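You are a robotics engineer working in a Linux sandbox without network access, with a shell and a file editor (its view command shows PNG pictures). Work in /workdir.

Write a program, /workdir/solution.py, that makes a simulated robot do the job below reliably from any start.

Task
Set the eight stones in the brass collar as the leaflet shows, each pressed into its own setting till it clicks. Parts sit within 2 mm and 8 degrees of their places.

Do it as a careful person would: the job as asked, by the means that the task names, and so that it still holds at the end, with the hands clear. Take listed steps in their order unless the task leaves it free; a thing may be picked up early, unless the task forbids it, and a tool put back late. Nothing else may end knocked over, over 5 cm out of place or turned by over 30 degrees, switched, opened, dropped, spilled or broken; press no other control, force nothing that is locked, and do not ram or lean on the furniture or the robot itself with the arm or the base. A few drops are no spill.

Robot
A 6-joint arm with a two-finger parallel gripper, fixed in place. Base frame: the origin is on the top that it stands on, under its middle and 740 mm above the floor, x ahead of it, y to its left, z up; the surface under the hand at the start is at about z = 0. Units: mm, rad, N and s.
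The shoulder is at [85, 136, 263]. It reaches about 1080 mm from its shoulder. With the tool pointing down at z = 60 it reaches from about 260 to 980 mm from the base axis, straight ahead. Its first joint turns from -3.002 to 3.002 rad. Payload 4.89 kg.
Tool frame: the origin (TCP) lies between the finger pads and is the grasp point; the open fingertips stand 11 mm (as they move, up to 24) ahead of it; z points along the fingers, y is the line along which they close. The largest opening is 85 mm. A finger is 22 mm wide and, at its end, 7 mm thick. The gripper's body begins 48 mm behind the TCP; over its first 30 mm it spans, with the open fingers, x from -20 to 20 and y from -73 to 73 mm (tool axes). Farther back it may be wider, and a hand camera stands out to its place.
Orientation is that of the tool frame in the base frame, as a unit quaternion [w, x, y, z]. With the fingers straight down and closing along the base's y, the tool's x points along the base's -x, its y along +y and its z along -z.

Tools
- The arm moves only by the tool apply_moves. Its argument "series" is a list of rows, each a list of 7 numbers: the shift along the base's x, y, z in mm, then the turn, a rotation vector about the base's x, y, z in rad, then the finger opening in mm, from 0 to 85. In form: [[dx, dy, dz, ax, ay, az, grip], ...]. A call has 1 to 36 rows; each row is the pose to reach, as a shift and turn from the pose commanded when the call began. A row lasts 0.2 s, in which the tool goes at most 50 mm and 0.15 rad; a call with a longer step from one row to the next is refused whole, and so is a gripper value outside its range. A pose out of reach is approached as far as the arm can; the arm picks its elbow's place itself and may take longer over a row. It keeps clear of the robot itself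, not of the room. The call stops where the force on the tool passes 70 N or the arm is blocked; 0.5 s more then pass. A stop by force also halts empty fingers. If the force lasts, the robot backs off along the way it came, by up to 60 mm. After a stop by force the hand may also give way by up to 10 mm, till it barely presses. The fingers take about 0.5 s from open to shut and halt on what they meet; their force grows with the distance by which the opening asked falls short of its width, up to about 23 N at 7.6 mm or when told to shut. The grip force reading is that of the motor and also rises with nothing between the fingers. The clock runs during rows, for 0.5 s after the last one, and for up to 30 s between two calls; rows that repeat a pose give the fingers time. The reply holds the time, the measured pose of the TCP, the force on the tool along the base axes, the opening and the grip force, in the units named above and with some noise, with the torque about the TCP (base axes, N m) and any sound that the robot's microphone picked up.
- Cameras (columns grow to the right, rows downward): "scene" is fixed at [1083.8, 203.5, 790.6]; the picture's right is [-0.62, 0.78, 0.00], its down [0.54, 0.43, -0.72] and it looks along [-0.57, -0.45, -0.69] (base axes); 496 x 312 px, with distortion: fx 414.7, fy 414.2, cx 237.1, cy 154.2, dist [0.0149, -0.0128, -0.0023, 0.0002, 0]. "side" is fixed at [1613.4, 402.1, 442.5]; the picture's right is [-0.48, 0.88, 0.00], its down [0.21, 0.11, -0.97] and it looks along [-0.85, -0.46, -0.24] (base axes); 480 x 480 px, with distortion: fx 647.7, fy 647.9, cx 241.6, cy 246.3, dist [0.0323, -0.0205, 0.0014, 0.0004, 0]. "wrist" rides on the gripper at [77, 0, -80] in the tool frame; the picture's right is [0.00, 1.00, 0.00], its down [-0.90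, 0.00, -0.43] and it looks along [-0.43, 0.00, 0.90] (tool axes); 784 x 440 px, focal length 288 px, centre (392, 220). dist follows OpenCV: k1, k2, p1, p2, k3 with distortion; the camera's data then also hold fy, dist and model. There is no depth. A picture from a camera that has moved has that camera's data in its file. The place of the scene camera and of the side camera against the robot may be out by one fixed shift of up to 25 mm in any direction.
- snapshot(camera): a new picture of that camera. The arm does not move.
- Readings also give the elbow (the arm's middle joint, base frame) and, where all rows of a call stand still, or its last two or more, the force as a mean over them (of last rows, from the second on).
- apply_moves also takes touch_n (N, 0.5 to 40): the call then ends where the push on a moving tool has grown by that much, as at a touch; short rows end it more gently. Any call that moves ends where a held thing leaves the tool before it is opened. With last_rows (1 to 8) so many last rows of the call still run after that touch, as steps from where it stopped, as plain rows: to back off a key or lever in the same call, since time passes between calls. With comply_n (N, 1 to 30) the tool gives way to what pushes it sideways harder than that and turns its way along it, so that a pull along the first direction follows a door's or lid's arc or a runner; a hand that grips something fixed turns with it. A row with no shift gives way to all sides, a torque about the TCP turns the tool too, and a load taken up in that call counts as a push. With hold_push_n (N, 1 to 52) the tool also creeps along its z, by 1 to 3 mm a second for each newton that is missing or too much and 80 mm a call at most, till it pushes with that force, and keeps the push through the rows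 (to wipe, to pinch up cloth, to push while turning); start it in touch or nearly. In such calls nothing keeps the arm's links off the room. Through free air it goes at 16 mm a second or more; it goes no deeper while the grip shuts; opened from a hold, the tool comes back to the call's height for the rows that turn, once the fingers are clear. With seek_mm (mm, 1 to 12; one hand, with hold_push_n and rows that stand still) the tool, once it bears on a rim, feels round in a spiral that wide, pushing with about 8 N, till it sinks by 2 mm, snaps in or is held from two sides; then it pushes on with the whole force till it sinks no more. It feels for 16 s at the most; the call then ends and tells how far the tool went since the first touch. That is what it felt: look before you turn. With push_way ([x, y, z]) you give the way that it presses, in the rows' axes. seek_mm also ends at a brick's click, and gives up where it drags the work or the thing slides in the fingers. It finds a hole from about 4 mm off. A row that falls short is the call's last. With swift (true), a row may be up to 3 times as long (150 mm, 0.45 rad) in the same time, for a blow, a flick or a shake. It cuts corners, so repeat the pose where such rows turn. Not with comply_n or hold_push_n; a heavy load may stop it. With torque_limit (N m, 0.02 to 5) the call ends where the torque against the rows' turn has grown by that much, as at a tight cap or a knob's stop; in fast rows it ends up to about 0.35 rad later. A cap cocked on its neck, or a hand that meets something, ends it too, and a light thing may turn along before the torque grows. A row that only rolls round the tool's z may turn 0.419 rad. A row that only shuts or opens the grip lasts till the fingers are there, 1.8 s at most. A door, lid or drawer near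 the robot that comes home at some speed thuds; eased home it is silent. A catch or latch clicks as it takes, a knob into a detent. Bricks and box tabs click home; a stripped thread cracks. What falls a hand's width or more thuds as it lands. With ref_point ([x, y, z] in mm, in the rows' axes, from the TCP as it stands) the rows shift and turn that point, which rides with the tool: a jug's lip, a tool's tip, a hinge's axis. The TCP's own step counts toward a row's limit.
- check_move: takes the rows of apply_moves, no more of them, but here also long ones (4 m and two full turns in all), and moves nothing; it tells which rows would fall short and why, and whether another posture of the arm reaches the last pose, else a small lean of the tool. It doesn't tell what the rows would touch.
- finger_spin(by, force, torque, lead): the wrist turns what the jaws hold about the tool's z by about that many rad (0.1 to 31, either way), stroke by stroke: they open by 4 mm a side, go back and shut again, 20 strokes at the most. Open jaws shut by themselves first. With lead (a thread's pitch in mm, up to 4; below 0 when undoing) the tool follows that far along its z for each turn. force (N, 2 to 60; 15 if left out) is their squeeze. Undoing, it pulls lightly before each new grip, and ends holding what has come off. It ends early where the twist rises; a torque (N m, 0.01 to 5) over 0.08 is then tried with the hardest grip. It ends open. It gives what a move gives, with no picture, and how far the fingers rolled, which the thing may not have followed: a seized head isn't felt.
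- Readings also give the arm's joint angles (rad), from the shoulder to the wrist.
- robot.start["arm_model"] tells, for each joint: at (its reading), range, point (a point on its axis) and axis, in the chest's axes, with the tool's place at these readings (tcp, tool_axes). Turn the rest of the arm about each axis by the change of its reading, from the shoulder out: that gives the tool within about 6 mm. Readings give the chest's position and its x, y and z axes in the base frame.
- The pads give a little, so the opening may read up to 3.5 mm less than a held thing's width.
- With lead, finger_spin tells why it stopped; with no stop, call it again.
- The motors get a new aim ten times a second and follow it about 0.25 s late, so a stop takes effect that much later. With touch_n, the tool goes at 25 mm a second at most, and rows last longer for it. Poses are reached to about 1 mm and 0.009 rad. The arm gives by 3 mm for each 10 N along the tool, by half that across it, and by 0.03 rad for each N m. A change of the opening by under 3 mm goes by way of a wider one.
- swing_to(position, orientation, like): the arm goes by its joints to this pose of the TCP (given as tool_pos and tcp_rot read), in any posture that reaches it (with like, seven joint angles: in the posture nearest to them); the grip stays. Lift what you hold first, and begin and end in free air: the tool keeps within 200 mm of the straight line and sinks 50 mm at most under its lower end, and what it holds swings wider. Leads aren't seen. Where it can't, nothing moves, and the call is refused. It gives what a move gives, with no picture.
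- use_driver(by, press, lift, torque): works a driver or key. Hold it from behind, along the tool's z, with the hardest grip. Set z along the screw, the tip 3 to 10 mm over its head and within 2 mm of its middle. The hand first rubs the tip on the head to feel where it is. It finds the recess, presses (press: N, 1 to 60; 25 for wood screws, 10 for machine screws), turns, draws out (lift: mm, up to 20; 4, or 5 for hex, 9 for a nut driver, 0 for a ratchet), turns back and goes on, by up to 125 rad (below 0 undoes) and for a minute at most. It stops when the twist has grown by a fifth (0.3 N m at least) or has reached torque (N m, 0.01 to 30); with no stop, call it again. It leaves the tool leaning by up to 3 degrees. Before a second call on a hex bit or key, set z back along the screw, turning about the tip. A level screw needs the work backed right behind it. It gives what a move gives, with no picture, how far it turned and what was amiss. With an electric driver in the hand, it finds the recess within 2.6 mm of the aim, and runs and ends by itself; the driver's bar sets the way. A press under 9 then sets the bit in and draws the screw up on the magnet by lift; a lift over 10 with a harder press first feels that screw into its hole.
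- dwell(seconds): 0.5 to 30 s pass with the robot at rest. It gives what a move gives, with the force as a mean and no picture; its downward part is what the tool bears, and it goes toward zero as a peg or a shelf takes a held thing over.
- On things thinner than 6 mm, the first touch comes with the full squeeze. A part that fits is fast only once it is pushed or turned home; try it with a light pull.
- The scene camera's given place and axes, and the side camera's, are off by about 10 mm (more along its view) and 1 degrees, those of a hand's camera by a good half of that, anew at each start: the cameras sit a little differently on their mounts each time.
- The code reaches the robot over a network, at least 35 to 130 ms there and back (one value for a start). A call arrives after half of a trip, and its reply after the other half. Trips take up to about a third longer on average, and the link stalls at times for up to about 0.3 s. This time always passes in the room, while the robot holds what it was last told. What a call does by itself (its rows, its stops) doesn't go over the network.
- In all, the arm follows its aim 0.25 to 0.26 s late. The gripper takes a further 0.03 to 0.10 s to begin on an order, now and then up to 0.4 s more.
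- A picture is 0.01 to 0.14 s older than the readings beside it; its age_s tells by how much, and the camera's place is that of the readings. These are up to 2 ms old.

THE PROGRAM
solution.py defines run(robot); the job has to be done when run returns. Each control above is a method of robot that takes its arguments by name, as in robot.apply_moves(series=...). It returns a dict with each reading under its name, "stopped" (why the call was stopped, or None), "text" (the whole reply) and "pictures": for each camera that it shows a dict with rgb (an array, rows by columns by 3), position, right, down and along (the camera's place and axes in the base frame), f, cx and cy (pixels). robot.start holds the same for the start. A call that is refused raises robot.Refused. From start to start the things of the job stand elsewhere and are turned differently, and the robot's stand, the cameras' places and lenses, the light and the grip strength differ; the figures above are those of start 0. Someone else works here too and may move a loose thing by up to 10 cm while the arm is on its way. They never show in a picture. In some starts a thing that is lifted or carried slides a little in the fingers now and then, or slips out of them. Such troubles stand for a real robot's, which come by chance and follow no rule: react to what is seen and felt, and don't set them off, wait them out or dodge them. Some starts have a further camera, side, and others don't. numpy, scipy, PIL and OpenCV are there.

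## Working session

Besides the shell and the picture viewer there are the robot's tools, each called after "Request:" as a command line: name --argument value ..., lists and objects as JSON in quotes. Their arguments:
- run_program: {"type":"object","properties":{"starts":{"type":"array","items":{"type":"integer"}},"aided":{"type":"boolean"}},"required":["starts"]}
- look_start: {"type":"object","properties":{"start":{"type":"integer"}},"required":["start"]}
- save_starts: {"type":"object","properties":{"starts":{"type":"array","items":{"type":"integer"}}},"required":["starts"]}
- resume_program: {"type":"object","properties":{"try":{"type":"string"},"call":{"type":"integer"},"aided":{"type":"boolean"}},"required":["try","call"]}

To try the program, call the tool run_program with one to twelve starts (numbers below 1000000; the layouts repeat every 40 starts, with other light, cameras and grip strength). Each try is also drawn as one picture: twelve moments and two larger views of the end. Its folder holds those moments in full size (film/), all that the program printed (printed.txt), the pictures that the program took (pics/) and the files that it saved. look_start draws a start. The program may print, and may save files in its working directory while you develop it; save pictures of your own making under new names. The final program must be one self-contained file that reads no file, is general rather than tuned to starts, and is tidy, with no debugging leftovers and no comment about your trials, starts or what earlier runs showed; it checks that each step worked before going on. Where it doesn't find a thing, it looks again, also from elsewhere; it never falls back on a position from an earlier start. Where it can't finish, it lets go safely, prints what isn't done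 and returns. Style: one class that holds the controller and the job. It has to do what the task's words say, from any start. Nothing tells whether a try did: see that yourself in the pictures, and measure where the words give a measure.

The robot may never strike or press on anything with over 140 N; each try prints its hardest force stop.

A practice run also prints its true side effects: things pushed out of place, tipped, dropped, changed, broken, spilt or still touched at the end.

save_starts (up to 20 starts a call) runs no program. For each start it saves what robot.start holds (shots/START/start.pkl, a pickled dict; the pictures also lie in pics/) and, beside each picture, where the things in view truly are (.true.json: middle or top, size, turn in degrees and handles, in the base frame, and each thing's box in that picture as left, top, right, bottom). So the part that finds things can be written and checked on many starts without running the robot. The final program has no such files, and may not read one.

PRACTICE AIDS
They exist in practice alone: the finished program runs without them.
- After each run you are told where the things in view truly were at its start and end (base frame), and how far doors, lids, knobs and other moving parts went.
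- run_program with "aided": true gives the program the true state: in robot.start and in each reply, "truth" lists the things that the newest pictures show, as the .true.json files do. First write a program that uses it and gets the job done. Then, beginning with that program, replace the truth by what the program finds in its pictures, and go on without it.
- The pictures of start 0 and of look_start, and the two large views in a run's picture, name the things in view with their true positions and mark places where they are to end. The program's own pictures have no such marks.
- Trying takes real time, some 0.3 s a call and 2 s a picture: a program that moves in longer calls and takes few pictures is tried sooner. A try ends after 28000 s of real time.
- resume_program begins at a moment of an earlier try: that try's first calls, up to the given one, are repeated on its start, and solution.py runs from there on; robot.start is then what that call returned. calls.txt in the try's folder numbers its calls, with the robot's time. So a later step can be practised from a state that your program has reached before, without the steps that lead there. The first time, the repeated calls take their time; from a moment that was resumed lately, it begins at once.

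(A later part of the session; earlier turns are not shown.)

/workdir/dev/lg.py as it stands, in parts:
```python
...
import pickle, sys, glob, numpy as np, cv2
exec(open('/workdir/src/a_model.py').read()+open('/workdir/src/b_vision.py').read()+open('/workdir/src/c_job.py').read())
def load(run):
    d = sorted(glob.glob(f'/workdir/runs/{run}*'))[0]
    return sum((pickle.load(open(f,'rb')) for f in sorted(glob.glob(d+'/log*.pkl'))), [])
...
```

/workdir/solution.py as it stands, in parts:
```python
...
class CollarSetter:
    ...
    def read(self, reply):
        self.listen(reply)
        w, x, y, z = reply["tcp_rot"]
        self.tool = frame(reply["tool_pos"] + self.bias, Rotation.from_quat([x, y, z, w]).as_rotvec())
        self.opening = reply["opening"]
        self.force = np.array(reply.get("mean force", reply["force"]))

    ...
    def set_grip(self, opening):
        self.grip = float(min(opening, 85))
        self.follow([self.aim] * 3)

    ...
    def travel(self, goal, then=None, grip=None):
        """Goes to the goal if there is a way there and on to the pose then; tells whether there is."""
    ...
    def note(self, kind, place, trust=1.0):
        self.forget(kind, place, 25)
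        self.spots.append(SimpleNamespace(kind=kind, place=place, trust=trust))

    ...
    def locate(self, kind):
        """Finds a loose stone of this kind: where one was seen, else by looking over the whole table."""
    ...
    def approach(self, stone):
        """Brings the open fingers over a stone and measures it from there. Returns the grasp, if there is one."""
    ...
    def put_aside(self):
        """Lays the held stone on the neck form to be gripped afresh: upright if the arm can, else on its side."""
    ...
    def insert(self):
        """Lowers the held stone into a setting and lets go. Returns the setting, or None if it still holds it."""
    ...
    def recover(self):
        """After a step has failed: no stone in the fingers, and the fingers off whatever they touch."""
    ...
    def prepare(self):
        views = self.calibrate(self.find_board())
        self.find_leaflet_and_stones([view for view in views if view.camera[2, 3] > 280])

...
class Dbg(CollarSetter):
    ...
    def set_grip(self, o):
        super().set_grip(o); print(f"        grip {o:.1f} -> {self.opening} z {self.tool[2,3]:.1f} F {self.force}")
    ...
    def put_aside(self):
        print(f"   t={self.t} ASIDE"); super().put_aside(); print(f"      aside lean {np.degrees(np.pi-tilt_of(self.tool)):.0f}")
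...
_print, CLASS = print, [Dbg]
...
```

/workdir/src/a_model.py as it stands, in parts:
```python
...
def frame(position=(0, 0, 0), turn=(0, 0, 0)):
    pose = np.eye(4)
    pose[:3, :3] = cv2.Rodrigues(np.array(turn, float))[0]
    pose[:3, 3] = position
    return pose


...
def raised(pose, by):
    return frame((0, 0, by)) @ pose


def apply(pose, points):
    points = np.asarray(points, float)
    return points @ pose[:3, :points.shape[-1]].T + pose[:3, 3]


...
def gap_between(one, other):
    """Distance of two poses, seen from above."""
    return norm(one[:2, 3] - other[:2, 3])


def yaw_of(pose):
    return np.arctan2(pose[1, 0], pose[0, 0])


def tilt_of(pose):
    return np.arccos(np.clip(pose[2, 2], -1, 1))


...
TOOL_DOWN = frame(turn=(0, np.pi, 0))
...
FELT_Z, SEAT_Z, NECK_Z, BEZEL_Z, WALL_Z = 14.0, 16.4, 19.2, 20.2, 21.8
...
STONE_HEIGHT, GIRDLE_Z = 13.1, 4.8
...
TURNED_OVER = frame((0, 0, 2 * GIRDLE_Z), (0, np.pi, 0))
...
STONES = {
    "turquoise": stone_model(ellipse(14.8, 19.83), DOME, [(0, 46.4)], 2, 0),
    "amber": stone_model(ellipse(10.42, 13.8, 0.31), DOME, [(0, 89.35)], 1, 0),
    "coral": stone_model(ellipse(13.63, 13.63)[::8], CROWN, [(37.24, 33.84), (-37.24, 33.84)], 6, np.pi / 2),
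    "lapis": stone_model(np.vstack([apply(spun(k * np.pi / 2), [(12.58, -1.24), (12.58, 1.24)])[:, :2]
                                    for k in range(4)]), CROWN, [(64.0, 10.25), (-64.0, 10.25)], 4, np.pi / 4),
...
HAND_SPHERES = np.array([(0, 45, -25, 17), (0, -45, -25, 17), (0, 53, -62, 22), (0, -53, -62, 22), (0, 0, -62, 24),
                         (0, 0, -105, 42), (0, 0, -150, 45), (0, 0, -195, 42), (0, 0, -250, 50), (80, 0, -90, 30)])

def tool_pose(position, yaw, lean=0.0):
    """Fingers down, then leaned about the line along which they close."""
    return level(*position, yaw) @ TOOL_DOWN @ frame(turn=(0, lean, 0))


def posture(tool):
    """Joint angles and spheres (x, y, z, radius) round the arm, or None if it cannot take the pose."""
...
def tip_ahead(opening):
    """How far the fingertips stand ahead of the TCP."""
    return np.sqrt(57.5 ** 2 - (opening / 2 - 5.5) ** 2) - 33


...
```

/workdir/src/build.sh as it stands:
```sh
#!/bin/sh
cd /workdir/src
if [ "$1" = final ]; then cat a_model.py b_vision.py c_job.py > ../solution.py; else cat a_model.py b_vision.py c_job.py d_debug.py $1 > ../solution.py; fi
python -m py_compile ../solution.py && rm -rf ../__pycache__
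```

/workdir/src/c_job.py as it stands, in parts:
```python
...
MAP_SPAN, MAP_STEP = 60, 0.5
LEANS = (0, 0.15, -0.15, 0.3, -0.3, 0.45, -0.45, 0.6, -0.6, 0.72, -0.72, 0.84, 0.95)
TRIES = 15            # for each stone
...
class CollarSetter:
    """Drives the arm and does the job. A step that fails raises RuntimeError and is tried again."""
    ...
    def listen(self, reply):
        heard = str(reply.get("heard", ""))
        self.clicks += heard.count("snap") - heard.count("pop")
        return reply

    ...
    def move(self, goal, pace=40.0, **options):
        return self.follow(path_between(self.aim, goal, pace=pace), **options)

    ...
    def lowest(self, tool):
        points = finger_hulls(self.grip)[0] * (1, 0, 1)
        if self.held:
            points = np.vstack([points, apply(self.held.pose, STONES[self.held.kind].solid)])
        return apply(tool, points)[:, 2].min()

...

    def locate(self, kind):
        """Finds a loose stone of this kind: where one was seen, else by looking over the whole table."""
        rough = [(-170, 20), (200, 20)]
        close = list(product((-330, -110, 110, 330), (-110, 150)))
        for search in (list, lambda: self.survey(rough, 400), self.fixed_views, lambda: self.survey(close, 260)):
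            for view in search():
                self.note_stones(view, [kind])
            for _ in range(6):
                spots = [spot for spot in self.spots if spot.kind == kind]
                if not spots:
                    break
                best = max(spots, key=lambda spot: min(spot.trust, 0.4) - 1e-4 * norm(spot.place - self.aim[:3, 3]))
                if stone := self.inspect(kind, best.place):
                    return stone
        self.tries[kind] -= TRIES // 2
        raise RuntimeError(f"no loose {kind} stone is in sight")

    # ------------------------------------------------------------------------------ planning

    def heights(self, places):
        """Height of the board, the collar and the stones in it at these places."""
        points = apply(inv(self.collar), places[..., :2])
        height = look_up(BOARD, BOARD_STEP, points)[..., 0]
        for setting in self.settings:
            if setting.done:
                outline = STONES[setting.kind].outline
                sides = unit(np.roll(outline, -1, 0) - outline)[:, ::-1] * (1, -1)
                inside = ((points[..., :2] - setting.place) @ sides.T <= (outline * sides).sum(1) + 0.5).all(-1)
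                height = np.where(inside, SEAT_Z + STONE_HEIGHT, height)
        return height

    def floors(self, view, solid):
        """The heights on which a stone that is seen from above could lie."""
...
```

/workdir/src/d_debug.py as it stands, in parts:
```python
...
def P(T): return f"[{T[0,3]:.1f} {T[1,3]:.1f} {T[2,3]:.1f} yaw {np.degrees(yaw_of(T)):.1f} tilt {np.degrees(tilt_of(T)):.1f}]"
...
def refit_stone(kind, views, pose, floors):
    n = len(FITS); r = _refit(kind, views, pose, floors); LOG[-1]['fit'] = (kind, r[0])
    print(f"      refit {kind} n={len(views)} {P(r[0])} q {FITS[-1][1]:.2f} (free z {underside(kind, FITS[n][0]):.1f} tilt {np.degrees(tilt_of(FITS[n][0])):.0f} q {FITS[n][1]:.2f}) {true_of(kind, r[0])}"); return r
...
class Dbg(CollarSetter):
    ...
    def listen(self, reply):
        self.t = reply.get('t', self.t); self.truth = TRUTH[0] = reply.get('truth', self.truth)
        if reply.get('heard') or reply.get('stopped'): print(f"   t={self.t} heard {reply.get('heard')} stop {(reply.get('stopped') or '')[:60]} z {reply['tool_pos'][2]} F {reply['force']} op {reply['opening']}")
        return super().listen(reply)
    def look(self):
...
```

```bash
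cd /workdir; cat dev/x_probe.py; grep "PICK\|^==\|aside lean\|refit.*n=2" runs/018_start7/detail.txt | cut -c1-130 | sed -n '/FLIP lapis 0/,$p'; python - <<'E'
from PIL import Image
import glob
fs=sorted(glob.glob('runs/021_start85/film/*'));print(fs)
E
```

```text
def run(robot):
    """which poses check_move allows"""
    c = CollarSetter(robot); rng = np.random.default_rng(1); out = []
    c.follow(path_between(c.aim, tool_pose((400, -330, 230), -0.7), True))
    start = c.aim
    while len(out) < 2600:
        if len(out) % 2:
            bearing, r = rng.uniform(-2.3, -1.2), rng.uniform(230, 700)
        else:
            bearing, r = rng.uniform(-2.0, 1.0), rng.uniform(110, 380)
        tool = tool_pose((60 + r * np.cos(bearing), r * np.sin(bearing), rng.choice([30, 30, 50, 80, 130])), rng.uniform(-np.pi, np.pi), rng.uniform(-0.75, 0.95))
        if c.clearance(tool) < -15 or posture(tool)[0][0] < -2.2: continue
        far = frame(unit((tool[:3, 3] - SHOULDER) * (1, 1, 0)) * max(0, 430 - r)) @ raised(tool, 90)
        if posture(far) is None: continue
        poses = path_between(start, far, True, 200)[::-3][::-1] + [raised(tool, 30), tool]
        text = robot.check_move(series=c.rows(poses))['text']
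        out.append((tool, len(poses), text))
    pickle.dump(out, open('probe.pkl', 'wb'))
    print('END', sum('fall short' in o[2] for o in out))
== FLIP lapis 0
      refit lapis n=2 [567.2 -691.5 0.0 yaw 47.9 tilt 0.0] q 0.94 (free z 0.7 tilt 0 q 0.91) | err [ 1.2 -0.5 -0.5] tilt 0
   t=767.2 PICK cost 13.8 ready False cramped False lean 17 tilt 0
      aside lean 17
== FLIP lapis 1
      refit lapis n=2 [356.8 -349.3 19.2 yaw 48.3 tilt 0.0] q 0.93 (free z 20.4 tilt 3 q 0.93) | err [ 0.8 -0.3 -0.3] tilt 0
   t=796.0 PICK cost 55.5 ready False cramped False lean 41 tilt 180
      aside lean 48
== FLIP lapis 2
      refit lapis n=2 [350.5 -350.0 30.7 yaw -88.6 tilt 91.6] q 0.90 (free z 20.7 tilt 92 q 0.90) | err [-0.   0.4  1.6] tilt 90
   t=829.2 PICK cost 16.3 ready False cramped False lean 41 tilt 88
      aside lean 47
== FLIP lapis 3
      refit lapis n=2 [355.7 -349.4 33.2 yaw -131.7 tilt 179.5] q 0.69 (free z 20.2 tilt 179 q 0.69) | err [-0.2 -0.3  0.7] tilt 1
== t=858.5 lapis clicks 3
      refit lapis n=2 [355.9 -349.6 33.0 yaw -132.8 tilt 179.1] q 0.81 (free z 19.9 tilt 179 q 0.81) | err [-0.2 -0.5  0.5] tilt 1
   t=869.5 PICK cost 56.3 ready False cramped False lean 41 tilt 178
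      aside lean 51
== t=887.0 lapis clicks 3
      refit lapis n=2 [363.1 -348.9 30.5 yaw 92.9 tilt 88.4] q 0.89 (free z 20.7 tilt 88 q 0.89) | err [ 0.6 -0.1  1.6] tilt 90
   t=900.5 PICK cost 16.4 ready False cramped False lean 41 tilt 88
      aside lean 46
== t=919.0 lapis clicks 3
      refit lapis n=2 [358.5 -349.1 19.2 yaw 47.1 tilt 0.0] q 0.94 (free z 20.6 tilt 3 q 0.97) | err [ 0.5 -0.1 -0.3] tilt 0
   t=931.6 PICK cost 0.2 ready True cramped False lean 0 tilt 0
== FLIP jade 0
      refit jade n=2 [271.6 -162.4 15.2 yaw -88.7 tilt 177.5] q 0.77 (free z 1.9 tilt 177 q 0.77) | err [ 0.7 -0.1 -2.3] tilt 0 WR
== t=969.2 jade clicks 4
      refit jade n=2 [271.1 -162.5 4.0 yaw -4.4 tilt 0.0] q 0.72 (free z 4.6 tilt 3 q 0.77) | err [ 0.1 -0.5 -0.5] tilt 0
   t=983.6 PICK cost 22.9 ready False cramped False lean 9 tilt 0
      aside lean 8
== t=1005.3 jade clicks 4
      refit jade n=2 [357.9 -349.7 19.2 yaw 7.6 tilt 0.0] q 0.89 (free z 20.4 tilt 0 q 0.86) | err [ 0.9  0.3 -0.3] tilt 0
   t=1015.5 PICK cost 0.0 ready True cramped False lean 0 tilt 0
['runs/021_start85/film/00_0s.png', 'runs/021_start85/film/01_35s.png', 'runs/021_start85/film/02_67s.png', 'runs/021_start85/film/03_104s.png', 'runs/021_start85/film/04_150s.png', 'runs/021_start85/film/05_207s.png', 'runs/021_start85/film/06_285s.png', 'runs/021_start85/film/07_391s.png', 'runs/021_start85/film/08_536s.png', 'runs/021_start85/film/09_628s.png', 'runs/021_start85/film/10_738s.png', 'runs/021_start85/film/11_824s.png']
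```

View /workdir/runs/021_start85/film.png

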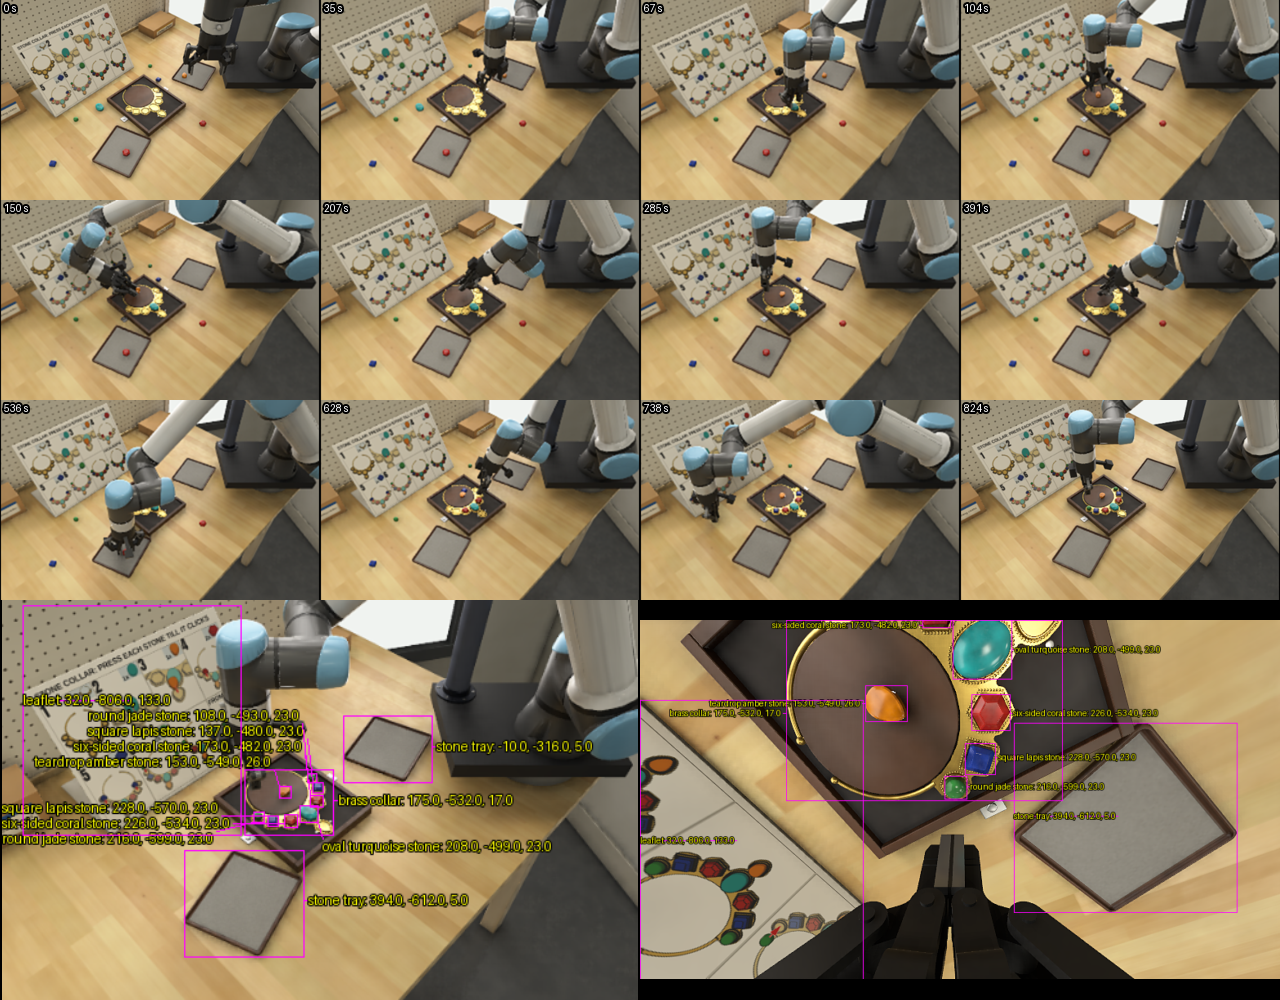

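```bash
cd /workdir; python - <<'E'
import json,glob
for s in (0,7,16,39,2):
    f=glob.glob(f'shots/{s}/pics/*scene*.true.json') or glob.glob(f'shots/{s}/*scene*.true.json')
    d=json.load(open(f[0]))
    d=d if isinstance(d,list) else d.get('things',d)
    print(s,[(t['name'][-14:],[round(v) for v in (t.get('centre') or t.get('middle'))[:2]]) for t in d])
E
```

```text
0 [('urquoise stone', [658, -93]), ('op amber stone', [182, -47]), ('ed coral stone', [316, -388]), ('ed coral stone', [580, -393]), ('re lapis stone', [886, -267]), ('re lapis stone', [254, -439]), ('und jade stone', [595, -191]), ('und jade stone', [257, -114]), ('stone tray', [228, -162]), ('brass collar', [450, -302])]
7 [('urquoise stone', [571, -316]), ('op amber stone', [248, -232]), ('ed coral stone', [467, -126]), ('ed coral stone', [625, -524]), ('re lapis stone', [566, -691]), ('re lapis stone', [334, -170]), ('und jade stone', [493, -415]), ('und jade stone', [271, -162]), ('stone tray', [263, -73]), ('brass collar', [387, -320])]
16 [('urquoise stone', [632, -286]), ('op amber stone', [344, -69]), ('ed coral stone', [601, -163]), ('ed coral stone', [750, -452]), ('re lapis stone', [557, -512]), ('re lapis stone', [265, -237]), ('und jade stone', [454, -464]), ('und jade stone', [525, -74]), ('leaflet', [249, -468]), ('of brass sheet', [-99, -198])]
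39 [('urquoise stone', [646, -83]), ('op amber stone', [311, -274]), ('ed coral stone', [271, -402]), ('ed coral stone', [749, -266]), ('re lapis stone', [662, -430]), ('re lapis stone', [348, -106]), ('und jade stone', [656, -279]), ('und jade stone', [14, -268]), ('stone tray', [190, -290]), ('of brass sheet', [20, -660]), ('leaflet', [466, -573])]
2 [('urquoise stone', [806, 448]), ('op amber stone', [479, -22]), ('ed coral stone', [384, -53]), ('ed coral stone', [674, 218]), ('re lapis stone', [766, 154]), ('re lapis stone', [529, -79]), ('und jade stone', [881, 259]), ('und jade stone', [281, 121])]
```

View /workdir/start0/pics/000_side.png

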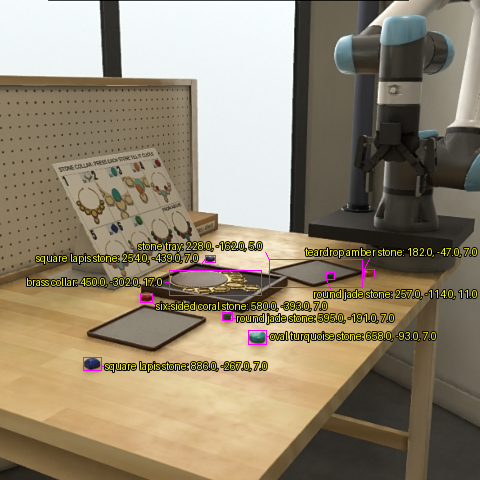

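View /workdir/start0/pics/000_scene.png

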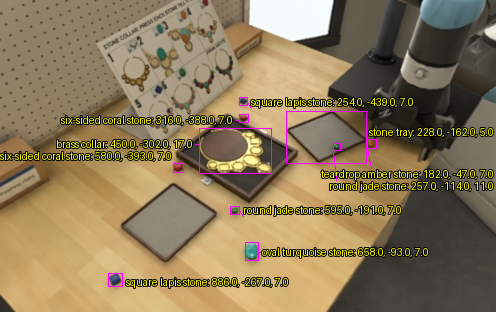

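```bash
cd /workdir; cat > dev/x_lean.py <<'E'

def run(robot):
    """how low the hand can go at steep leans"""
    c = CollarSetter(robot); c.grip = 28.0
    for yaw, leans in ((0.0, (0.7, 1.1, 1.25, 1.4, 1.55, -0.3)), (np.pi - 0.35, (0.0,  -0.75, -0.9, -1.05, -1.2, -1.4))):
        for lean in leans:
            up = tool_pose((340, -30, 130), yaw, lean)
            arm = posture(up)
            print(yaw, lean, 'z axis', up[:3, 2], 'x axis', up[:3, 0], None if arm is None else arm[0])
            if arm is None: continue
            try:
                c.move(up)
                c.move(raised(up, -130), pace=8, touch_n=3)
                tip = apply(c.tool, (0, 0, tip_ahead(28)))
                print('   touch: tcp z', c.tool[2, 3], 'tip z', tip[2].round(1), 'finger corner', round(c.lowest(c.tool), 1), 'F', c.force, 'spheres', (apply(c.tool, HAND_SPHERES[:, :3])[:, 2] - HAND_SPHERES[:, 3]).round(0), 'arm', (posture(c.tool)[1][:, 2] - posture(c.tool)[1][:, 3]).min().round())
                if lean in (1.4, -1.05): cv2.imwrite(f'side{lean}.png', robot.snapshot(camera='scene')['pictures']['scene']['rgb'][..., ::-1])
            except Exception as e: print('   ', e)
            c.move(up)
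E
sh src/build.sh ../dev/x_lean.py
```

```text
(no output)
```

Request:
run_program --starts '[0]' --aided true

```text
start 0: the program ran to its end; ended at 51 s after 20 calls; force stops 0; side effects: none; picture: runs/022_start0/film.png
truly, at the start (base frame, mm): oval turquoise stone middle [658.0, -93.0, 7.0], turned -54.0 degrees; teardrop amber stone middle [182.0, -47.0, 7.0], turned 96.0 degrees; six-sided coral stone middle [316.0, -388.0, 7.0], turned -125.0 degrees; six-sided coral stone middle [580.0, -393.0, 7.0], turned 49.0 degrees; square lapis stone middle [886.0, -267.0, 7.0], turned 119.0 degrees; square lapis stone middle [254.0, -439.0, 7.0], turned -51.0 degrees; round jade stone middle [595.0, -191.0, 7.0], turned -114.0 degrees; round jade stone middle [257.0, -114.0, 11.0], turned -144.0 degrees; stone tray middle [228.0, -162.0, 5.0], turned 159.0 degrees; brass collar middle [450.0, -302.0, 17.0], turned 180.0 degrees
truly, at the end (base frame, mm): oval turquoise stone middle [658.0, -93.0, 7.0], turned -54.0 degrees; teardrop amber stone middle [182.0, -47.0, 7.0], turned 96.0 degrees; six-sided coral stone middle [316.0, -388.0, 7.0], turned -125.0 degrees; six-sided coral stone middle [580.0, -393.0, 7.0], turned 49.0 degrees; square lapis stone middle [886.0, -267.0, 7.0], turned 119.0 degrees; square lapis stone middle [254.0, -439.0, 7.0], turned -51.0 degrees; round jade stone middle [595.0, -191.0, 7.0], turned -114.0 degrees; round jade stone middle [257.0, -114.0, 11.0], turned -144.0 degrees; stone tray middle [228.0, -162.0, 5.0], turned 159.0 degrees; brass collar middle [450.0, -302.0, 17.0], turned 180.0 degrees
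0.0 0.7 z axis [-0.64  0.   -0.76] x axis [-0.76  0.    0.64] [-0.38  0.21  2.24  1.79  1.81 -0.3 ]
   touch: tcp z 25.5 tip z 7.2 finger corner 0.1 F [0.2 0.2 1.5] spheres [ 28.  28.  51.  51.  49.  64.  96. 133. 167. 116.] arm 224.0
0.0 1.1 z axis [-0.89  0.   -0.45] x axis [-0.45  0.    0.89] [-0.33  0.48  2.02  1.42  1.87 -0.16]
   touch: tcp z 20.6 tip z 9.8 finger corner -0.0 F [0.8 0.4 1.2] spheres [ 15.  15.  27.  27.  25.  26.  43.  67.  84. 103.] arm 170.0
0.0 1.25 z axis [-0.95  0.   -0.32] x axis [-0.32  0.    0.95] [-0.32  0.58  1.94  1.29  1.88 -0.11]
   touch: tcp z 24.2 tip z 16.7 finger corner 6.2 F [ 0.3 -1.3  0.4] spheres [15. 15. 22. 22. 20. 15. 27. 44. 53. 99.] arm 147.0
0.0 1.4 z axis [-0.99  0.   -0.17] x axis [-0.17  0.    0.99] [-0.32  0.67  1.88  1.16  1.88 -0.06]
   touch: tcp z 38.1 tip z 34.0 finger corner 23.1 F [-0.2 -0.6 -0.7] spheres [ 25.  26.  27.  27.  25.  14.  19.  30.  31. 102.] arm 130.0
0.0 1.55 z axis [-1.    0.   -0.02] x axis [-0.02  0.    1.  ] [-0.32  0.77  1.81  1.04  1.89 -0.01]
   touch: tcp z 51.6 tip z 51.1 finger corner 40.1 F [ 0.5 -0.5  0.5] spheres [ 35.  35.  31.  31.  29.  12.  10.  13.   7. 103.] arm 108.0
0.0 -0.3 z axis [ 0.3   0.   -0.96] x axis [-0.96  0.   -0.3 ] None
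2.791592653589793 0.0 z axis [-0.  0. -1.] x axis [ 0.94 -0.34 -0.  ] [-0.6  -0.24  2.7   2.46  1.57  2.89]
    the arm fell short of its aim
2.791592653589793 -0.75 z axis [-0.64  0.23 -0.73] x axis [ 0.69 -0.25 -0.68] None
2.791592653589793 -0.9 z axis [-0.74  0.27 -0.62] x axis [ 0.58 -0.21 -0.78] None
2.791592653589793 -1.05 z axis [-0.81  0.3  -0.5 ] x axis [ 0.47 -0.17 -0.87] None
2.791592653589793 -1.2 z axis [-0.88  0.32 -0.36] x axis [ 0.34 -0.12 -0.93] None
2.791592653589793 -1.4 z axis [-0.93  0.34 -0.17] x axis [ 0.16 -0.06 -0.99] None
```

```bash
cd /workdir; cat > dev/x_lean.py <<'E'

def run(robot):
    """how low the hand can go at steep leans"""
    c = CollarSetter(robot); c.grip = 28.0
    for yaw, leans in ((np.pi - 0.9, (-0.3, -0.75, -0.85, -0.95, -1.1, -1.3)),):
        for lean in leans:
            up = tool_pose((420, 0, 130), yaw, lean)
            arm = posture(up)
            print(yaw, lean, 'z axis', up[:3, 2], 'x axis', up[:3, 0], None if arm is None else arm[0])
            if arm is None: continue
            try:
                c.move(up)
                c.move(raised(up, -130), pace=8, touch_n=3)
                tip = apply(c.tool, (0, 0, tip_ahead(28)))
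                print('   touch: tcp z', c.tool[2, 3], 'tip z', tip[2].round(1), 'finger corner', round(c.lowest(c.tool), 1), 'F', c.force, 'spheres', (apply(c.tool, HAND_SPHERES[:, :3])[:, 2] - HAND_SPHERES[:, 3]).round(0), 'arm', (posture(c.tool)[1][:, 2] - posture(c.tool)[1][:, 3]).min().round())
            except Exception as e: print('   ', e)
            c.move(up)
E
sh src/build.sh ../dev/x_lean.py; python - <<'E'
import pickle
L=pickle.load(open('/workdir/runs/021_start85/log00.pkl','rb'))
print([t for t in L[25]['truth'] if 'amber' in t['name']])
E
```

```text
[{'name': 'teardrop amber stone', 'centre': [148.0, -549.0, 26.0], 'size': [22.0, 28.0, 13.0], 'yaw': -118.0, 'tilt': 180, 'foot_top_z': [19.0, 32.0]}]
```

Request:
run_program --starts '[0]' --aided true

```text
start 0: the program ran to its end; ended at 33 s after 12 calls; force stops 0; side effects: none; picture: runs/023_start0/film.png
truly, at the start (base frame, mm): oval turquoise stone middle [658.0, -93.0, 7.0], turned -54.0 degrees; teardrop amber stone middle [182.0, -47.0, 7.0], turned 96.0 degrees; six-sided coral stone middle [316.0, -388.0, 7.0], turned -125.0 degrees; six-sided coral stone middle [580.0, -393.0, 7.0], turned 49.0 degrees; square lapis stone middle [886.0, -267.0, 7.0], turned 119.0 degrees; square lapis stone middle [254.0, -439.0, 7.0], turned -51.0 degrees; round jade stone middle [595.0, -191.0, 7.0], turned -114.0 degrees; round jade stone middle [257.0, -114.0, 11.0], turned -144.0 degrees; stone tray middle [228.0, -162.0, 5.0], turned 159.0 degrees; brass collar middle [450.0, -302.0, 17.0], turned 180.0 degrees
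truly, at the end (base frame, mm): oval turquoise stone middle [658.0, -93.0, 7.0], turned -54.0 degrees; teardrop amber stone middle [182.0, -47.0, 7.0], turned 96.0 degrees; six-sided coral stone middle [580.0, -393.0, 7.0], turned 49.0 degrees; square lapis stone middle [886.0, -267.0, 7.0], turned 119.0 degrees; square lapis stone middle [254.0, -439.0, 7.0], turned -51.0 degrees; round jade stone middle [595.0, -191.0, 7.0], turned -114.0 degrees; round jade stone middle [257.0, -114.0, 11.0], turned -144.0 degrees; stone tray middle [228.0, -162.0, 5.0], turned 159.0 degrees; brass collar middle [450.0, -302.0, 17.0], turned 180.0 degrees; stone tray middle [710.0, -290.0, 5.0], turned -180.0 degrees
2.241592653589793 -0.3 z axis [-0.18  0.23 -0.96] x axis [ 0.59 -0.75 -0.3 ] [-0.47  0.08  2.35  2.16  1.45 -2.73]
   touch: tcp z 26.2 tip z 3.4 finger corner 0.1 F [-0.4  0.3  0.2] spheres [ 33.  33.  63.  63.  61.  84. 124. 170. 215.  58.] arm 236.0
2.241592653589793 -0.75 z axis [-0.42  0.53 -0.73] x axis [ 0.45 -0.57 -0.68] [-0.56  0.31  2.12  1.7   1.34 -2.88]
   touch: tcp z 24.8 tip z 7.4 finger corner -0.2 F [ 0.6 -1.3  1. ] spheres [ 26.  26.  48.  48.  46.  60.  89. 125. 158.   6.] arm 220.0
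2.241592653589793 -0.85 z axis [-0.47  0.59 -0.66] x axis [ 0.41 -0.52 -0.75] [-0.57  0.36  2.07  1.61  1.32 -2.92]
   touch: tcp z 23.9 tip z 8.1 finger corner -0.2 F [0.4 0.2 0.5] spheres [ 23.  23.  43.  43.  41.  51.  78. 111. 140.  -6.] arm 209.0
2.241592653589793 -0.95 z axis [-0.51  0.64 -0.58] x axis [ 0.36 -0.46 -0.81] [-0.58  0.43  2.02  1.52  1.31 -2.95]
   touch: tcp z 22.8 tip z 8.9 finger corner -0.0 F [0.6 0.3 1.9] spheres [ 20.  20.  37.  37.  35.  42.  65.  94. 118. -20.] arm 195.0
2.241592653589793 -1.1 z axis [-0.55  0.7  -0.45] x axis [ 0.28 -0.36 -0.89] None
2.241592653589793 -1.3 z axis [-0.6   0.75 -0.27] x axis [ 0.17 -0.21 -0.96] None
```

```bash
cd /workdir; sed -i 's/((np.pi - 0.9, (-0.3, -0.75, -0.85, -0.95, -1.1, -1.3)),)/((np.pi - 1.25, (-0.3, -0.8, -1.0, -1.1, -1.2)),)/; s/            except Exception as e: print/                cv2.imwrite(f"side{lean}.png", robot.snapshot(camera="side")["pictures"]["side"]["rgb"][..., ::-1])\n            except Exception as e: print/; s/(420, 0, 130)/(480, 40, 130)/' dev/x_lean.py; sh src/build.sh ../dev/x_lean.py
```

```text
(no output)
```

Request:
run_program --starts '[0]' --aided true

```text
start 0: the program ran to its end; ended at 38 s after 20 calls; force stops 0; side effects: none; picture: runs/024_start0/film.png
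truly, at the start (base frame, mm): oval turquoise stone middle [658.0, -93.0, 7.0], turned -54.0 degrees; teardrop amber stone middle [182.0, -47.0, 7.0], turned 96.0 degrees; six-sided coral stone middle [316.0, -388.0, 7.0], turned -125.0 degrees; six-sided coral stone middle [580.0, -393.0, 7.0], turned 49.0 degrees; square lapis stone middle [886.0, -267.0, 7.0], turned 119.0 degrees; square lapis stone middle [254.0, -439.0, 7.0], turned -51.0 degrees; round jade stone middle [595.0, -191.0, 7.0], turned -114.0 degrees; round jade stone middle [257.0, -114.0, 11.0], turned -144.0 degrees; stone tray middle [228.0, -162.0, 5.0], turned 159.0 degrees; brass collar middle [450.0, -302.0, 17.0], turned 180.0 degrees
truly, at the end (base frame, mm): oval turquoise stone middle [658.0, -93.0, 7.0], turned -54.0 degrees; teardrop amber stone middle [182.0, -47.0, 7.0], turned 96.0 degrees; six-sided coral stone middle [580.0, -393.0, 7.0], turned 49.0 degrees; square lapis stone middle [886.0, -267.0, 7.0], turned 119.0 degrees; square lapis stone middle [254.0, -439.0, 7.0], turned -51.0 degrees; round jade stone middle [595.0, -191.0, 7.0], turned -114.0 degrees; round jade stone middle [257.0, -114.0, 11.0], turned -144.0 degrees; stone tray middle [228.0, -162.0, 5.0], turned 159.0 degrees; brass collar middle [450.0, -302.0, 17.0], turned 180.0 degrees; stone tray middle [710.0, -290.0, 5.0], turned -180.0 degrees
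1.8915926535897931 -0.3 z axis [-0.09  0.28 -0.96] x axis [ 0.3  -0.91 -0.3 ] [-0.37  0.17  2.27  2.25  1.34 -2.28]
   touch: tcp z 26.2 tip z 3.4 finger corner 0.1 F [ 0.4 -1.   0.4] spheres [ 33.  33.  63.  63.  61.  85. 124. 170. 215.  59.] arm 229.0
1.8915926535897931 -0.8 z axis [-0.23  0.68 -0.7 ] x axis [ 0.22 -0.66 -0.72] [-0.53  0.35  2.11  1.79  1.08 -2.6 ]
   touch: tcp z 24.3 tip z 7.6 finger corner -0.2 F [ 0.3 -0.1  1.8] spheres [ 25.  25.  46.  46.  44.  56.  84. 118. 149.  -0.] arm 206.0
1.8915926535897931 -1.0 z axis [-0.27  0.8  -0.54] x axis [ 0.17 -0.51 -0.84] [-0.57  0.45  2.03  1.59  1.02 -2.73]
   touch: tcp z 27.3 tip z 14.3 finger corner 5.1 F [ 0.1  0.6 -0.3] spheres [ 24.  24.  39.  39.  37.  42.  64.  91. 113. -21.] arm 188.0
1.8915926535897931 -1.1 z axis [-0.28  0.85 -0.45] x axis [ 0.14 -0.43 -0.89] [-0.59  0.5   1.99  1.49  0.99 -2.8 ]
   touch: tcp z 39.0 tip z 28.1 finger corner 18.3 F [0.3 0.4 0. ] spheres [ 33.  33.  45.  45.  43.  45.  63.  86. 103. -21.] arm 185.0
1.8915926535897931 -1.2 z axis [-0.29  0.88 -0.36] x axis [ 0.11 -0.34 -0.93] [-0.6   0.56  1.94  1.39  0.97 -2.87]
   touch: tcp z 51.8 tip z 43.1 finger corner 32.8 F [-0.2 -0.4  0. ] spheres [ 44.  44.  52.  52.  50.  48.  62.  81.  93. -20.] arm 182.0
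```

```bash
cd /workdir; python - <<'E'
p='src/a_model.py'; s=open(p).read()
s=s.replace("""(0, 0, -105, 42), (0, 0, -150, 45), (0, 0, -195, 42), (0, 0, -250, 50), (80, 0, -90, 30)])""","""(-30, 0, -90, 25), (0, 0, -105, 42), (0, 0, -150, 45), (0, 0, -195, 42), (0, 0, -250, 50),
                         (78, 0, -86, 23)])""")
open(p,'w').write(s)
E
cat > dev/x_side.py <<'E'

class Side(Dbg):
    """releases face-down stones on their side in several ways"""
    invert = False; variant = None
    def twin(self, s): return SimpleNamespace(**{**vars(s), 'pose': s.pose @ frame((0, 0, 13.1), (0, np.pi, 0))}) if self.invert else s
    def grasps(self, s):
        r = super().grasps(self.twin(s))
        if self.variant and not self.invert and s.kind == 'amber' and tilt_of(s.pose) > 2.5:
            ks = self.variant['grips']; G = STONES['amber'].grips
            r = [g for g in r if any(g.grip is G[k] for k in ks)]
        return r
    def pick(self, s, g): return super().pick(self.twin(s), g)
    def true(self, kind):
        ts = [t for t in self.robot.snapshot(camera='wrist')['truth'] if kind in t['name']]
        return min(ts, key=lambda t: norm(np.array(t['centre']) - self.tool[:3, 3])) if ts else dict(tilt=None, centre=None)
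    def release(self, tilt, extra):
        held = self.held; place = apply(self.board, (0, -40, NECK_Z))
        askew = (np.arctan2(held.pose[0, 2], -held.pose[2, 2]) + 2) % (2 * np.pi) - 2
        lean = min((askew - s * tilt for s in (1, -1)), key=abs)
        yaw = yaw_of(self.aim @ TOOL_DOWN)
        for less, turn in product((0, 0.05, 0.1, 0.15, 0.2, 0.3), sorted(np.arange(-11, 13) * np.pi / 12, key=abs)):
            tool = tool_pose((0, 0, 0), yaw + turn, lean - np.sign(lean) * less)
            middle = apply(tool @ held.pose, (0, 0, STONE_HEIGHT / 2))
            tool[:3, 3] = place - (*middle[:2], self.lowest(tool))
            if self.travel(raised(tool, 10), tool): break
        else: raise RuntimeError('no way')
        self.move(raised(self.aim, -16), pace=3, touch_n=3)
        a = self.true(held.kind); model = np.degrees(tilt_of(self.tool @ held.pose))
        self.held = None; self.note(held.kind, apply(self.tool @ held.pose, (0, 0, 6.5)))
        self.set_grip(max(self.opening, held.width) + extra)
        b = self.true(held.kind)
        self.move(raised(self.aim, 16), pace=6)
        c = self.true(held.kind)
        _print('RESULT', held.kind, self.variant, 'lean', round(lean - np.sign(lean) * less, 2), 'model', round(model), 'held', a['tilt'], a['centre'], 'open', b['tilt'], 'lifted', c['tilt'], c['centre'])
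    def run(self):
        self.prepare()
        for kind, variants in PLAN:
            for v in variants:
                for _ in range(6):
                    try:
                        self.variant = None
                        s = self.locate(kind)
                        down = tilt_of(s.pose) > 2.8
                        self.invert = not down and gap_between(s.pose, self.board) < 110
                        self.variant = v if down else None
                        try: self.pick(s, self.approach(s))
                        finally: self.invert = False
                        if down: self.release(np.radians(v['tilt']), v['extra'])
                        else: self.put_aside()
                        self.spots = [p for p in self.spots if p.kind != kind or p is self.spots[-1]]
                        if down: break
                    except Exception as e:
                        _print('Trouble', repr(e)); self.recover()
            self.variant = None
            s = self.locate(kind)
CLASS[0] = Side
V = lambda grips, tilt, extra: dict(grips=grips, tilt=tilt, extra=extra)
PLAN = [('amber', [V((6, 18), 90, 26), V((5, 7, 17, 19), 90, 26), V((0, 12), 90, 26), V((6, 18), 60, 26), V((0, 12), 60, 26), V((6, 18), 95, 26)] * 3)]
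E
sh src/build.sh ../dev/x_side.py; python - <<'E'
import sys; sys.path.insert(0,'/workdir')
import solution as S, numpy as np
for k,g in enumerate(S.STONES['amber'].grips): print(k, round(g.width,1), round(g.depth,1), round(g.skew,2), g.square)
E
rm -rf __pycache__
```

```text
0 27.6 21.7 0.0 False
1 27.2 21.9 0.1 False
2 26.1 22.8 0.21 False
3 24.5 24.5 0.29 False
4 22.8 26.1 0.24 False
5 21.9 27.2 0.1 False
6 21.7 27.6 0.0 True
7 21.9 27.2 0.1 False
8 22.8 26.1 0.24 False
9 24.5 24.5 0.29 False
10 26.1 22.8 0.21 False
11 27.2 21.9 0.1 False
12 27.6 21.7 0.0 False
13 27.2 21.9 0.1 False
14 26.1 22.8 0.21 False
15 24.5 24.5 0.29 False
16 22.8 26.1 0.24 False
17 21.9 27.2 0.1 False
18 21.7 27.6 0.0 True
19 21.9 27.2 0.1 False
20 22.8 26.1 0.24 False
21 24.5 24.5 0.29 False
22 26.1 22.8 0.21 False
23 27.2 21.9 0.1 False
```

Request:
run_program --starts '[7]' --aided true

```text
start 7: the program crashed; ended at 1644 s after 1785 calls; force stops 0; side effects: w stone drop is still touched; picture: runs/025_start7/film.png
truly, at the start (base frame, mm): oval turquoise stone middle [571.0, -316.0, 7.0], turned -45.0 degrees; teardrop amber stone middle [248.0, -232.0, 7.0], turned -128.0 degrees; six-sided coral stone middle [467.0, -126.0, 7.0], turned 82.0 degrees; six-sided coral stone middle [625.0, -524.0, 11.0], turned 105.0 degrees; square lapis stone middle [566.0, -691.0, 7.0], turned 138.0 degrees; square lapis stone middle [334.0, -170.0, 7.0], turned -88.0 degrees; round jade stone middle [493.0, -415.0, 7.0], turned -111.0 degrees; round jade stone middle [271.0, -162.0, 11.0], turned 171.0 degrees; stone tray middle [263.0, -73.0, 5.0], turned 137.0 degrees; brass collar middle [387.0, -320.0, 17.0], turned 135.0 degrees
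truly, at the end (base frame, mm): oval turquoise stone middle [571.0, -316.0, 7.0], turned -45.0 degrees; teardrop amber stone middle [356.0, -352.0, 40.0], turned 148.0 degrees; six-sided coral stone middle [467.0, -126.0, 7.0], turned 82.0 degrees; six-sided coral stone middle [625.0, -524.0, 11.0], turned 105.0 degrees; square lapis stone middle [566.0, -691.0, 7.0], turned 138.0 degrees; square lapis stone middle [334.0, -170.0, 7.0], turned -88.0 degrees; round jade stone middle [493.0, -415.0, 7.0], turned -111.0 degrees; round jade stone middle [271.0, -162.0, 11.0], turned 171.0 degrees; brass collar middle [387.0, -320.0, 17.0], turned 135.0 degrees; leaflet middle [237.0, -512.0, 133.0], turned 140.0 degrees; stone tray middle [263.0, -73.0, 5.0], turned 137.0 degrees; stone tray middle [580.0, -499.0, 5.0], turned 133.0 degrees
 18), 'tilt': 60, 'extra': 26} lean 1.08 model 77 held 77 [358.0, -347.0, 42.0] open 90 lifted 90 [337.0, -361.0, 29.0]
Trouble RuntimeError('stopped in row 3: the held thing left the tool')
Trouble RuntimeError('the arm fell short of its aim')
END t 1644.0 clicks 0 looks 243
Traceback (most recent call last):
  File "solution.py", line 1529, in run
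    else: self.put_aside()
          ~~~~~~~~~~~~~~^^
  File "solution.py", line 1456, in put_aside
    print(f"   t={self.t} ASIDE"); super().put_aside(); print(f"      aside lean {np.degrees(np.pi-tilt_of(self.tool)):.0f}")
                                   ~~~~~~~~~~~~~~~~~^^
  File "solution.py", line 1238, in put_aside
    self.move(raised(self.aim, -16), pace=3, touch_n=3)
    ~~~~~~~~~^^^^^^^^^^^^^^^^^^^^^^^^^^^^^^^^^^^^^^^^^^
  File "solution.py", line 711, in move
    return self.follow(path_between(self.aim, goal, pace=pace), **options)
           ~~~~~~~~~~~^^^^^^^^^^^^^^^^^^^^^^^^^^^^^^^^^^^^^^^^^^^^^^^^^^^^
  File "solution.py", line 706, in follow
    raise RuntimeError(stop.split(";")[0] or "the arm fell short of its aim")
RuntimeError: the arm fell short of its aim

During handling of the above exception, another exception occurred:

Traceback (most recent call last):
  File "solution.py", line 1477, in run
    try: d.run()
         ~~~~~^^
  File "solution.py", line 1533, in run
    _print('Trouble', repr(e)); self.recover()
                                ~~~~~~~~~~~~^^
  File "solution.py", line 1351, in recover
    self.put_aside()
    ~~~~~~~~~~~~~~^^
  File "solution.py", line 1456, in put_aside
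    print(f"   t={self.t} ASIDE"); super().put_aside(); print(f"      aside lean {np.degrees(np.pi-tilt_of(self.tool)):.0f}")
                                   ~~~~~~~~~~~~~~~~~^^
  File "solution.py", line 1238, in put_aside
    self.move(raised(self.aim, -16), pace=3, touch_n=3)
    ~~~~~~~~~^^^^^^^^^^^^^^^^^^^^^^^^^^^^^^^^^^^^^^^^^^
  File "solution.py", line 711, in move
    return self.follow(path_between(self.aim, goal, pace=pace), **options)
           ~~~~~~~~~~~^^^^^^^^^^^^^^^^^^^^^^^^^^^^^^^^^^^^^^^^^^^^^^^^^^^^
  File "solution.py", line 706, in follow
    raise RuntimeError(stop.split(";")[0] or "the arm fell short of its aim")
RuntimeError: the arm fell short of its aim
```

```bash
cd /workdir; cat runs/025_start7/printed.txt | cut -c1-200 | head -40; tail -30 runs/025_start7/detail.txt | cut -c1-200; tail -12 runs/025_start7/calls.txt | cut -c1-300
```

```text
Trouble RuntimeError('stopped in row 3: the held thing left the tool')
RESULT amber {'grips': (0, 12), 'tilt': 90, 'extra': 26} lean 0.89 model 90 held 88 [361.0, -348.0, 38.0] open 180 lifted 180 [345.0, -348.0, 26.0]
RESULT amber {'grips': (6, 18), 'tilt': 60, 'extra': 26} lean 1.06 model 77 held 78 [359.0, -348.0, 42.0] open 90 lifted 90 [358.0, -344.0, 33.0]
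Trouble RuntimeError('the amber stone is no longer where it was')
Trouble RuntimeError('no way')
Trouble RuntimeError('no way')
RESULT amber {'grips': (0, 12), 'tilt': 60, 'extra': 26} lean 1.05 model 77 held 78 [360.0, -349.0, 38.0] open 90 lifted 90 [354.0, -348.0, 29.0]
Trouble RuntimeError('stopped in row 3: the held thing left the tool')
RESULT amber {'grips': (5, 7, 17, 19), 'tilt': 90, 'extra': 26} lean 0.87 model 90 held 89 [360.0, -349.0, 40.0] open 180 lifted 180 [350.0, -331.0, 26.0]
RESULT amber {'grips': (0, 12), 'tilt': 90, 'extra': 26} lean 0.85 model 90 held 90 [358.0, -348.0, 36.0] open 90 lifted 90 [358.0, -344.0, 29.0]
Trouble RuntimeError('the amber stone is no longer where it was')
RESULT amber {'grips': (6, 18), 'tilt': 60, 'extra': 26} lean 1.08 model 77 held 77 [358.0, -347.0, 42.0] open 90 lifted 90 [337.0, -361.0, 29.0]
Trouble RuntimeError('stopped in row 3: the held thing left the tool')
Trouble RuntimeError('the arm fell short of its aim')
END t 1644.0 clicks 0 looks 243
Traceback (most recent call last):
  File "solution.py", line 1529, in run
    else: self.put_aside()
          ~~~~~~~~~~~~~~^^
  File "solution.py", line 1456, in put_aside
    print(f"   t={self.t} ASIDE"); super().put_aside(); print(f"      aside lean {np.degrees(np.pi-tilt_of(self.tool)):.0f}")
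                                   ~~~~~~~~~~~~~~~~~^^
  File "solution.py", line 1238, in put_aside
    self.move(raised(self.aim, -16), pace=3, touch_n=3)
    ~~~~~~~~~^^^^^^^^^^^^^^^^^^^^^^^^^^^^^^^^^^^^^^^^^^
  File "solution.py", line 711, in move
    return self.follow(path_between(self.aim, goal, pace=pace), **options)
           ~~~~~~~~~~~^^^^^^^^^^^^^^^^^^^^^^^^^^^^^^^^^^^^^^^^^^^^^^^^^^^^
  File "solution.py", line 706, in follow
    raise RuntimeError(stop.split(";")[0] or "the arm fell short of its aim")
RuntimeError: the arm fell short of its aim

During handling of the above exception, another exception occurred:

Traceback (most recent call last):
  File "solution.py", line 1477, in run
      MEASURE amber tilt 1 q 0.82 0.6s
END t 1644.0 clicks 0 looks 243
1774 1632.1 s apply_moves
1775 1633.2 s apply_moves
1776 1633.3 s check_move
1777 1634.1 s apply_moves
1778 1637.7 s apply_moves
1779 1638.4 s apply_moves
1780 1639.8 s apply_moves
1781 1640.8 s apply_moves
1782 1640.9 s check_move
1783 1641.6 s apply_moves
1784 1642.4 s apply_moves
1785 1644.0 s apply_moves
```

```bash
cd /workdir; python - <<'E'
p='src/c_job.py'; s=open(p).read()
s=s.replace("LEANS = (0, 0.15, -0.15, 0.3, -0.3, 0.45, -0.45, 0.6, -0.6, 0.72, -0.72, 0.84, 0.95)","LEANS = (0, 0.15, -0.15, 0.3, -0.3, 0.45, -0.45, 0.6, -0.6, 0.72, -0.72, 0.84, -0.84, 0.95, 1.05)")
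open(p,'w').write(s)
p='src/d_debug.py'; s=open(p).read()
s=s.replace("        return super().listen(reply)","        if 'out of reach' in reply['text']: print('   SHORT', reply['text'][:400].replace(chr(10), ' '), P(self.aim))\n        return super().listen(reply)")
open(p,'w').write(s)
p='dev/x_side.py'; s=open(p).read()
s=s[:s.index("    def run(self):")]+'''    def locate(self, kind):
        s = super().locate(kind)
        t = min((t for t in self.truth if kind in t['name']), key=lambda t: norm(t['centre'] - s.pose[:3, 3]))
        if abs(t['tilt'] - np.degrees(tilt_of(s.pose))) > 120:
            s.pose, _ = refit_stone(kind, s.views, s.pose @ TURNED_OVER, s.floors); _print('fixed', kind, t['tilt'])
        return s
    def run(self):
        self.prepare()
        for kind, variants in PLAN:
            for v in variants:
                for _ in range(5):
                    try:
                        self.variant = None
                        s = self.locate(kind)
                        down = tilt_of(s.pose) > 2.8
                        self.invert = invert = not down and gap_between(s.pose, self.board) < 110
                        self.variant = v if down else None
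                        try: self.pick(s, self.approach(s))
                        finally: self.invert = False
                        if down: self.release(np.radians(v['tilt']), v['extra'])
                        elif invert and tilt_of(s.pose) < 0.5: self.release(np.radians(70), 20)
                        else: self.put_aside()
                        self.spots = [p for p in self.spots if p.kind != kind or p is self.spots[-1]]
                        if down: break
                    except Exception as e:
                        _print('Trouble', repr(e))
                        try: self.recover()
                        except Exception as e: _print('Trouble again', repr(e)); return
CLASS[0] = Side
V = lambda grips, tilt, extra: dict(grips=grips, tilt=tilt, extra=extra)
PLAN = [('amber', [V((0, 12), 78, 10), V((0, 12), 78, 26), V((0, 12), 66, 26), V((6, 18), 66, 26), V((0, 12), 84, 26), V((6, 18), 78, 26)] * 3)]
'''
s=s.replace("(0, 0.05, 0.1, 0.15, 0.2, 0.3)","(0, 0.04, 0.08, 0.12, 0.16, 0.2, 0.3, 0.45)").replace("self.travel(raised(tool, 10), tool)","self.travel(raised(tool, 10), raised(tool, -2))").replace("raised(self.aim, -16)","raised(self.aim, -13)")
s=s.replace("_print('RESULT', held.kind, self.variant,","_print('RESULT', held.kind, self.variant and list(self.variant.values()),")
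open(p,'w').write(s)
E
sh src/build.sh ../dev/x_side.py
```

```text
(no output)
```

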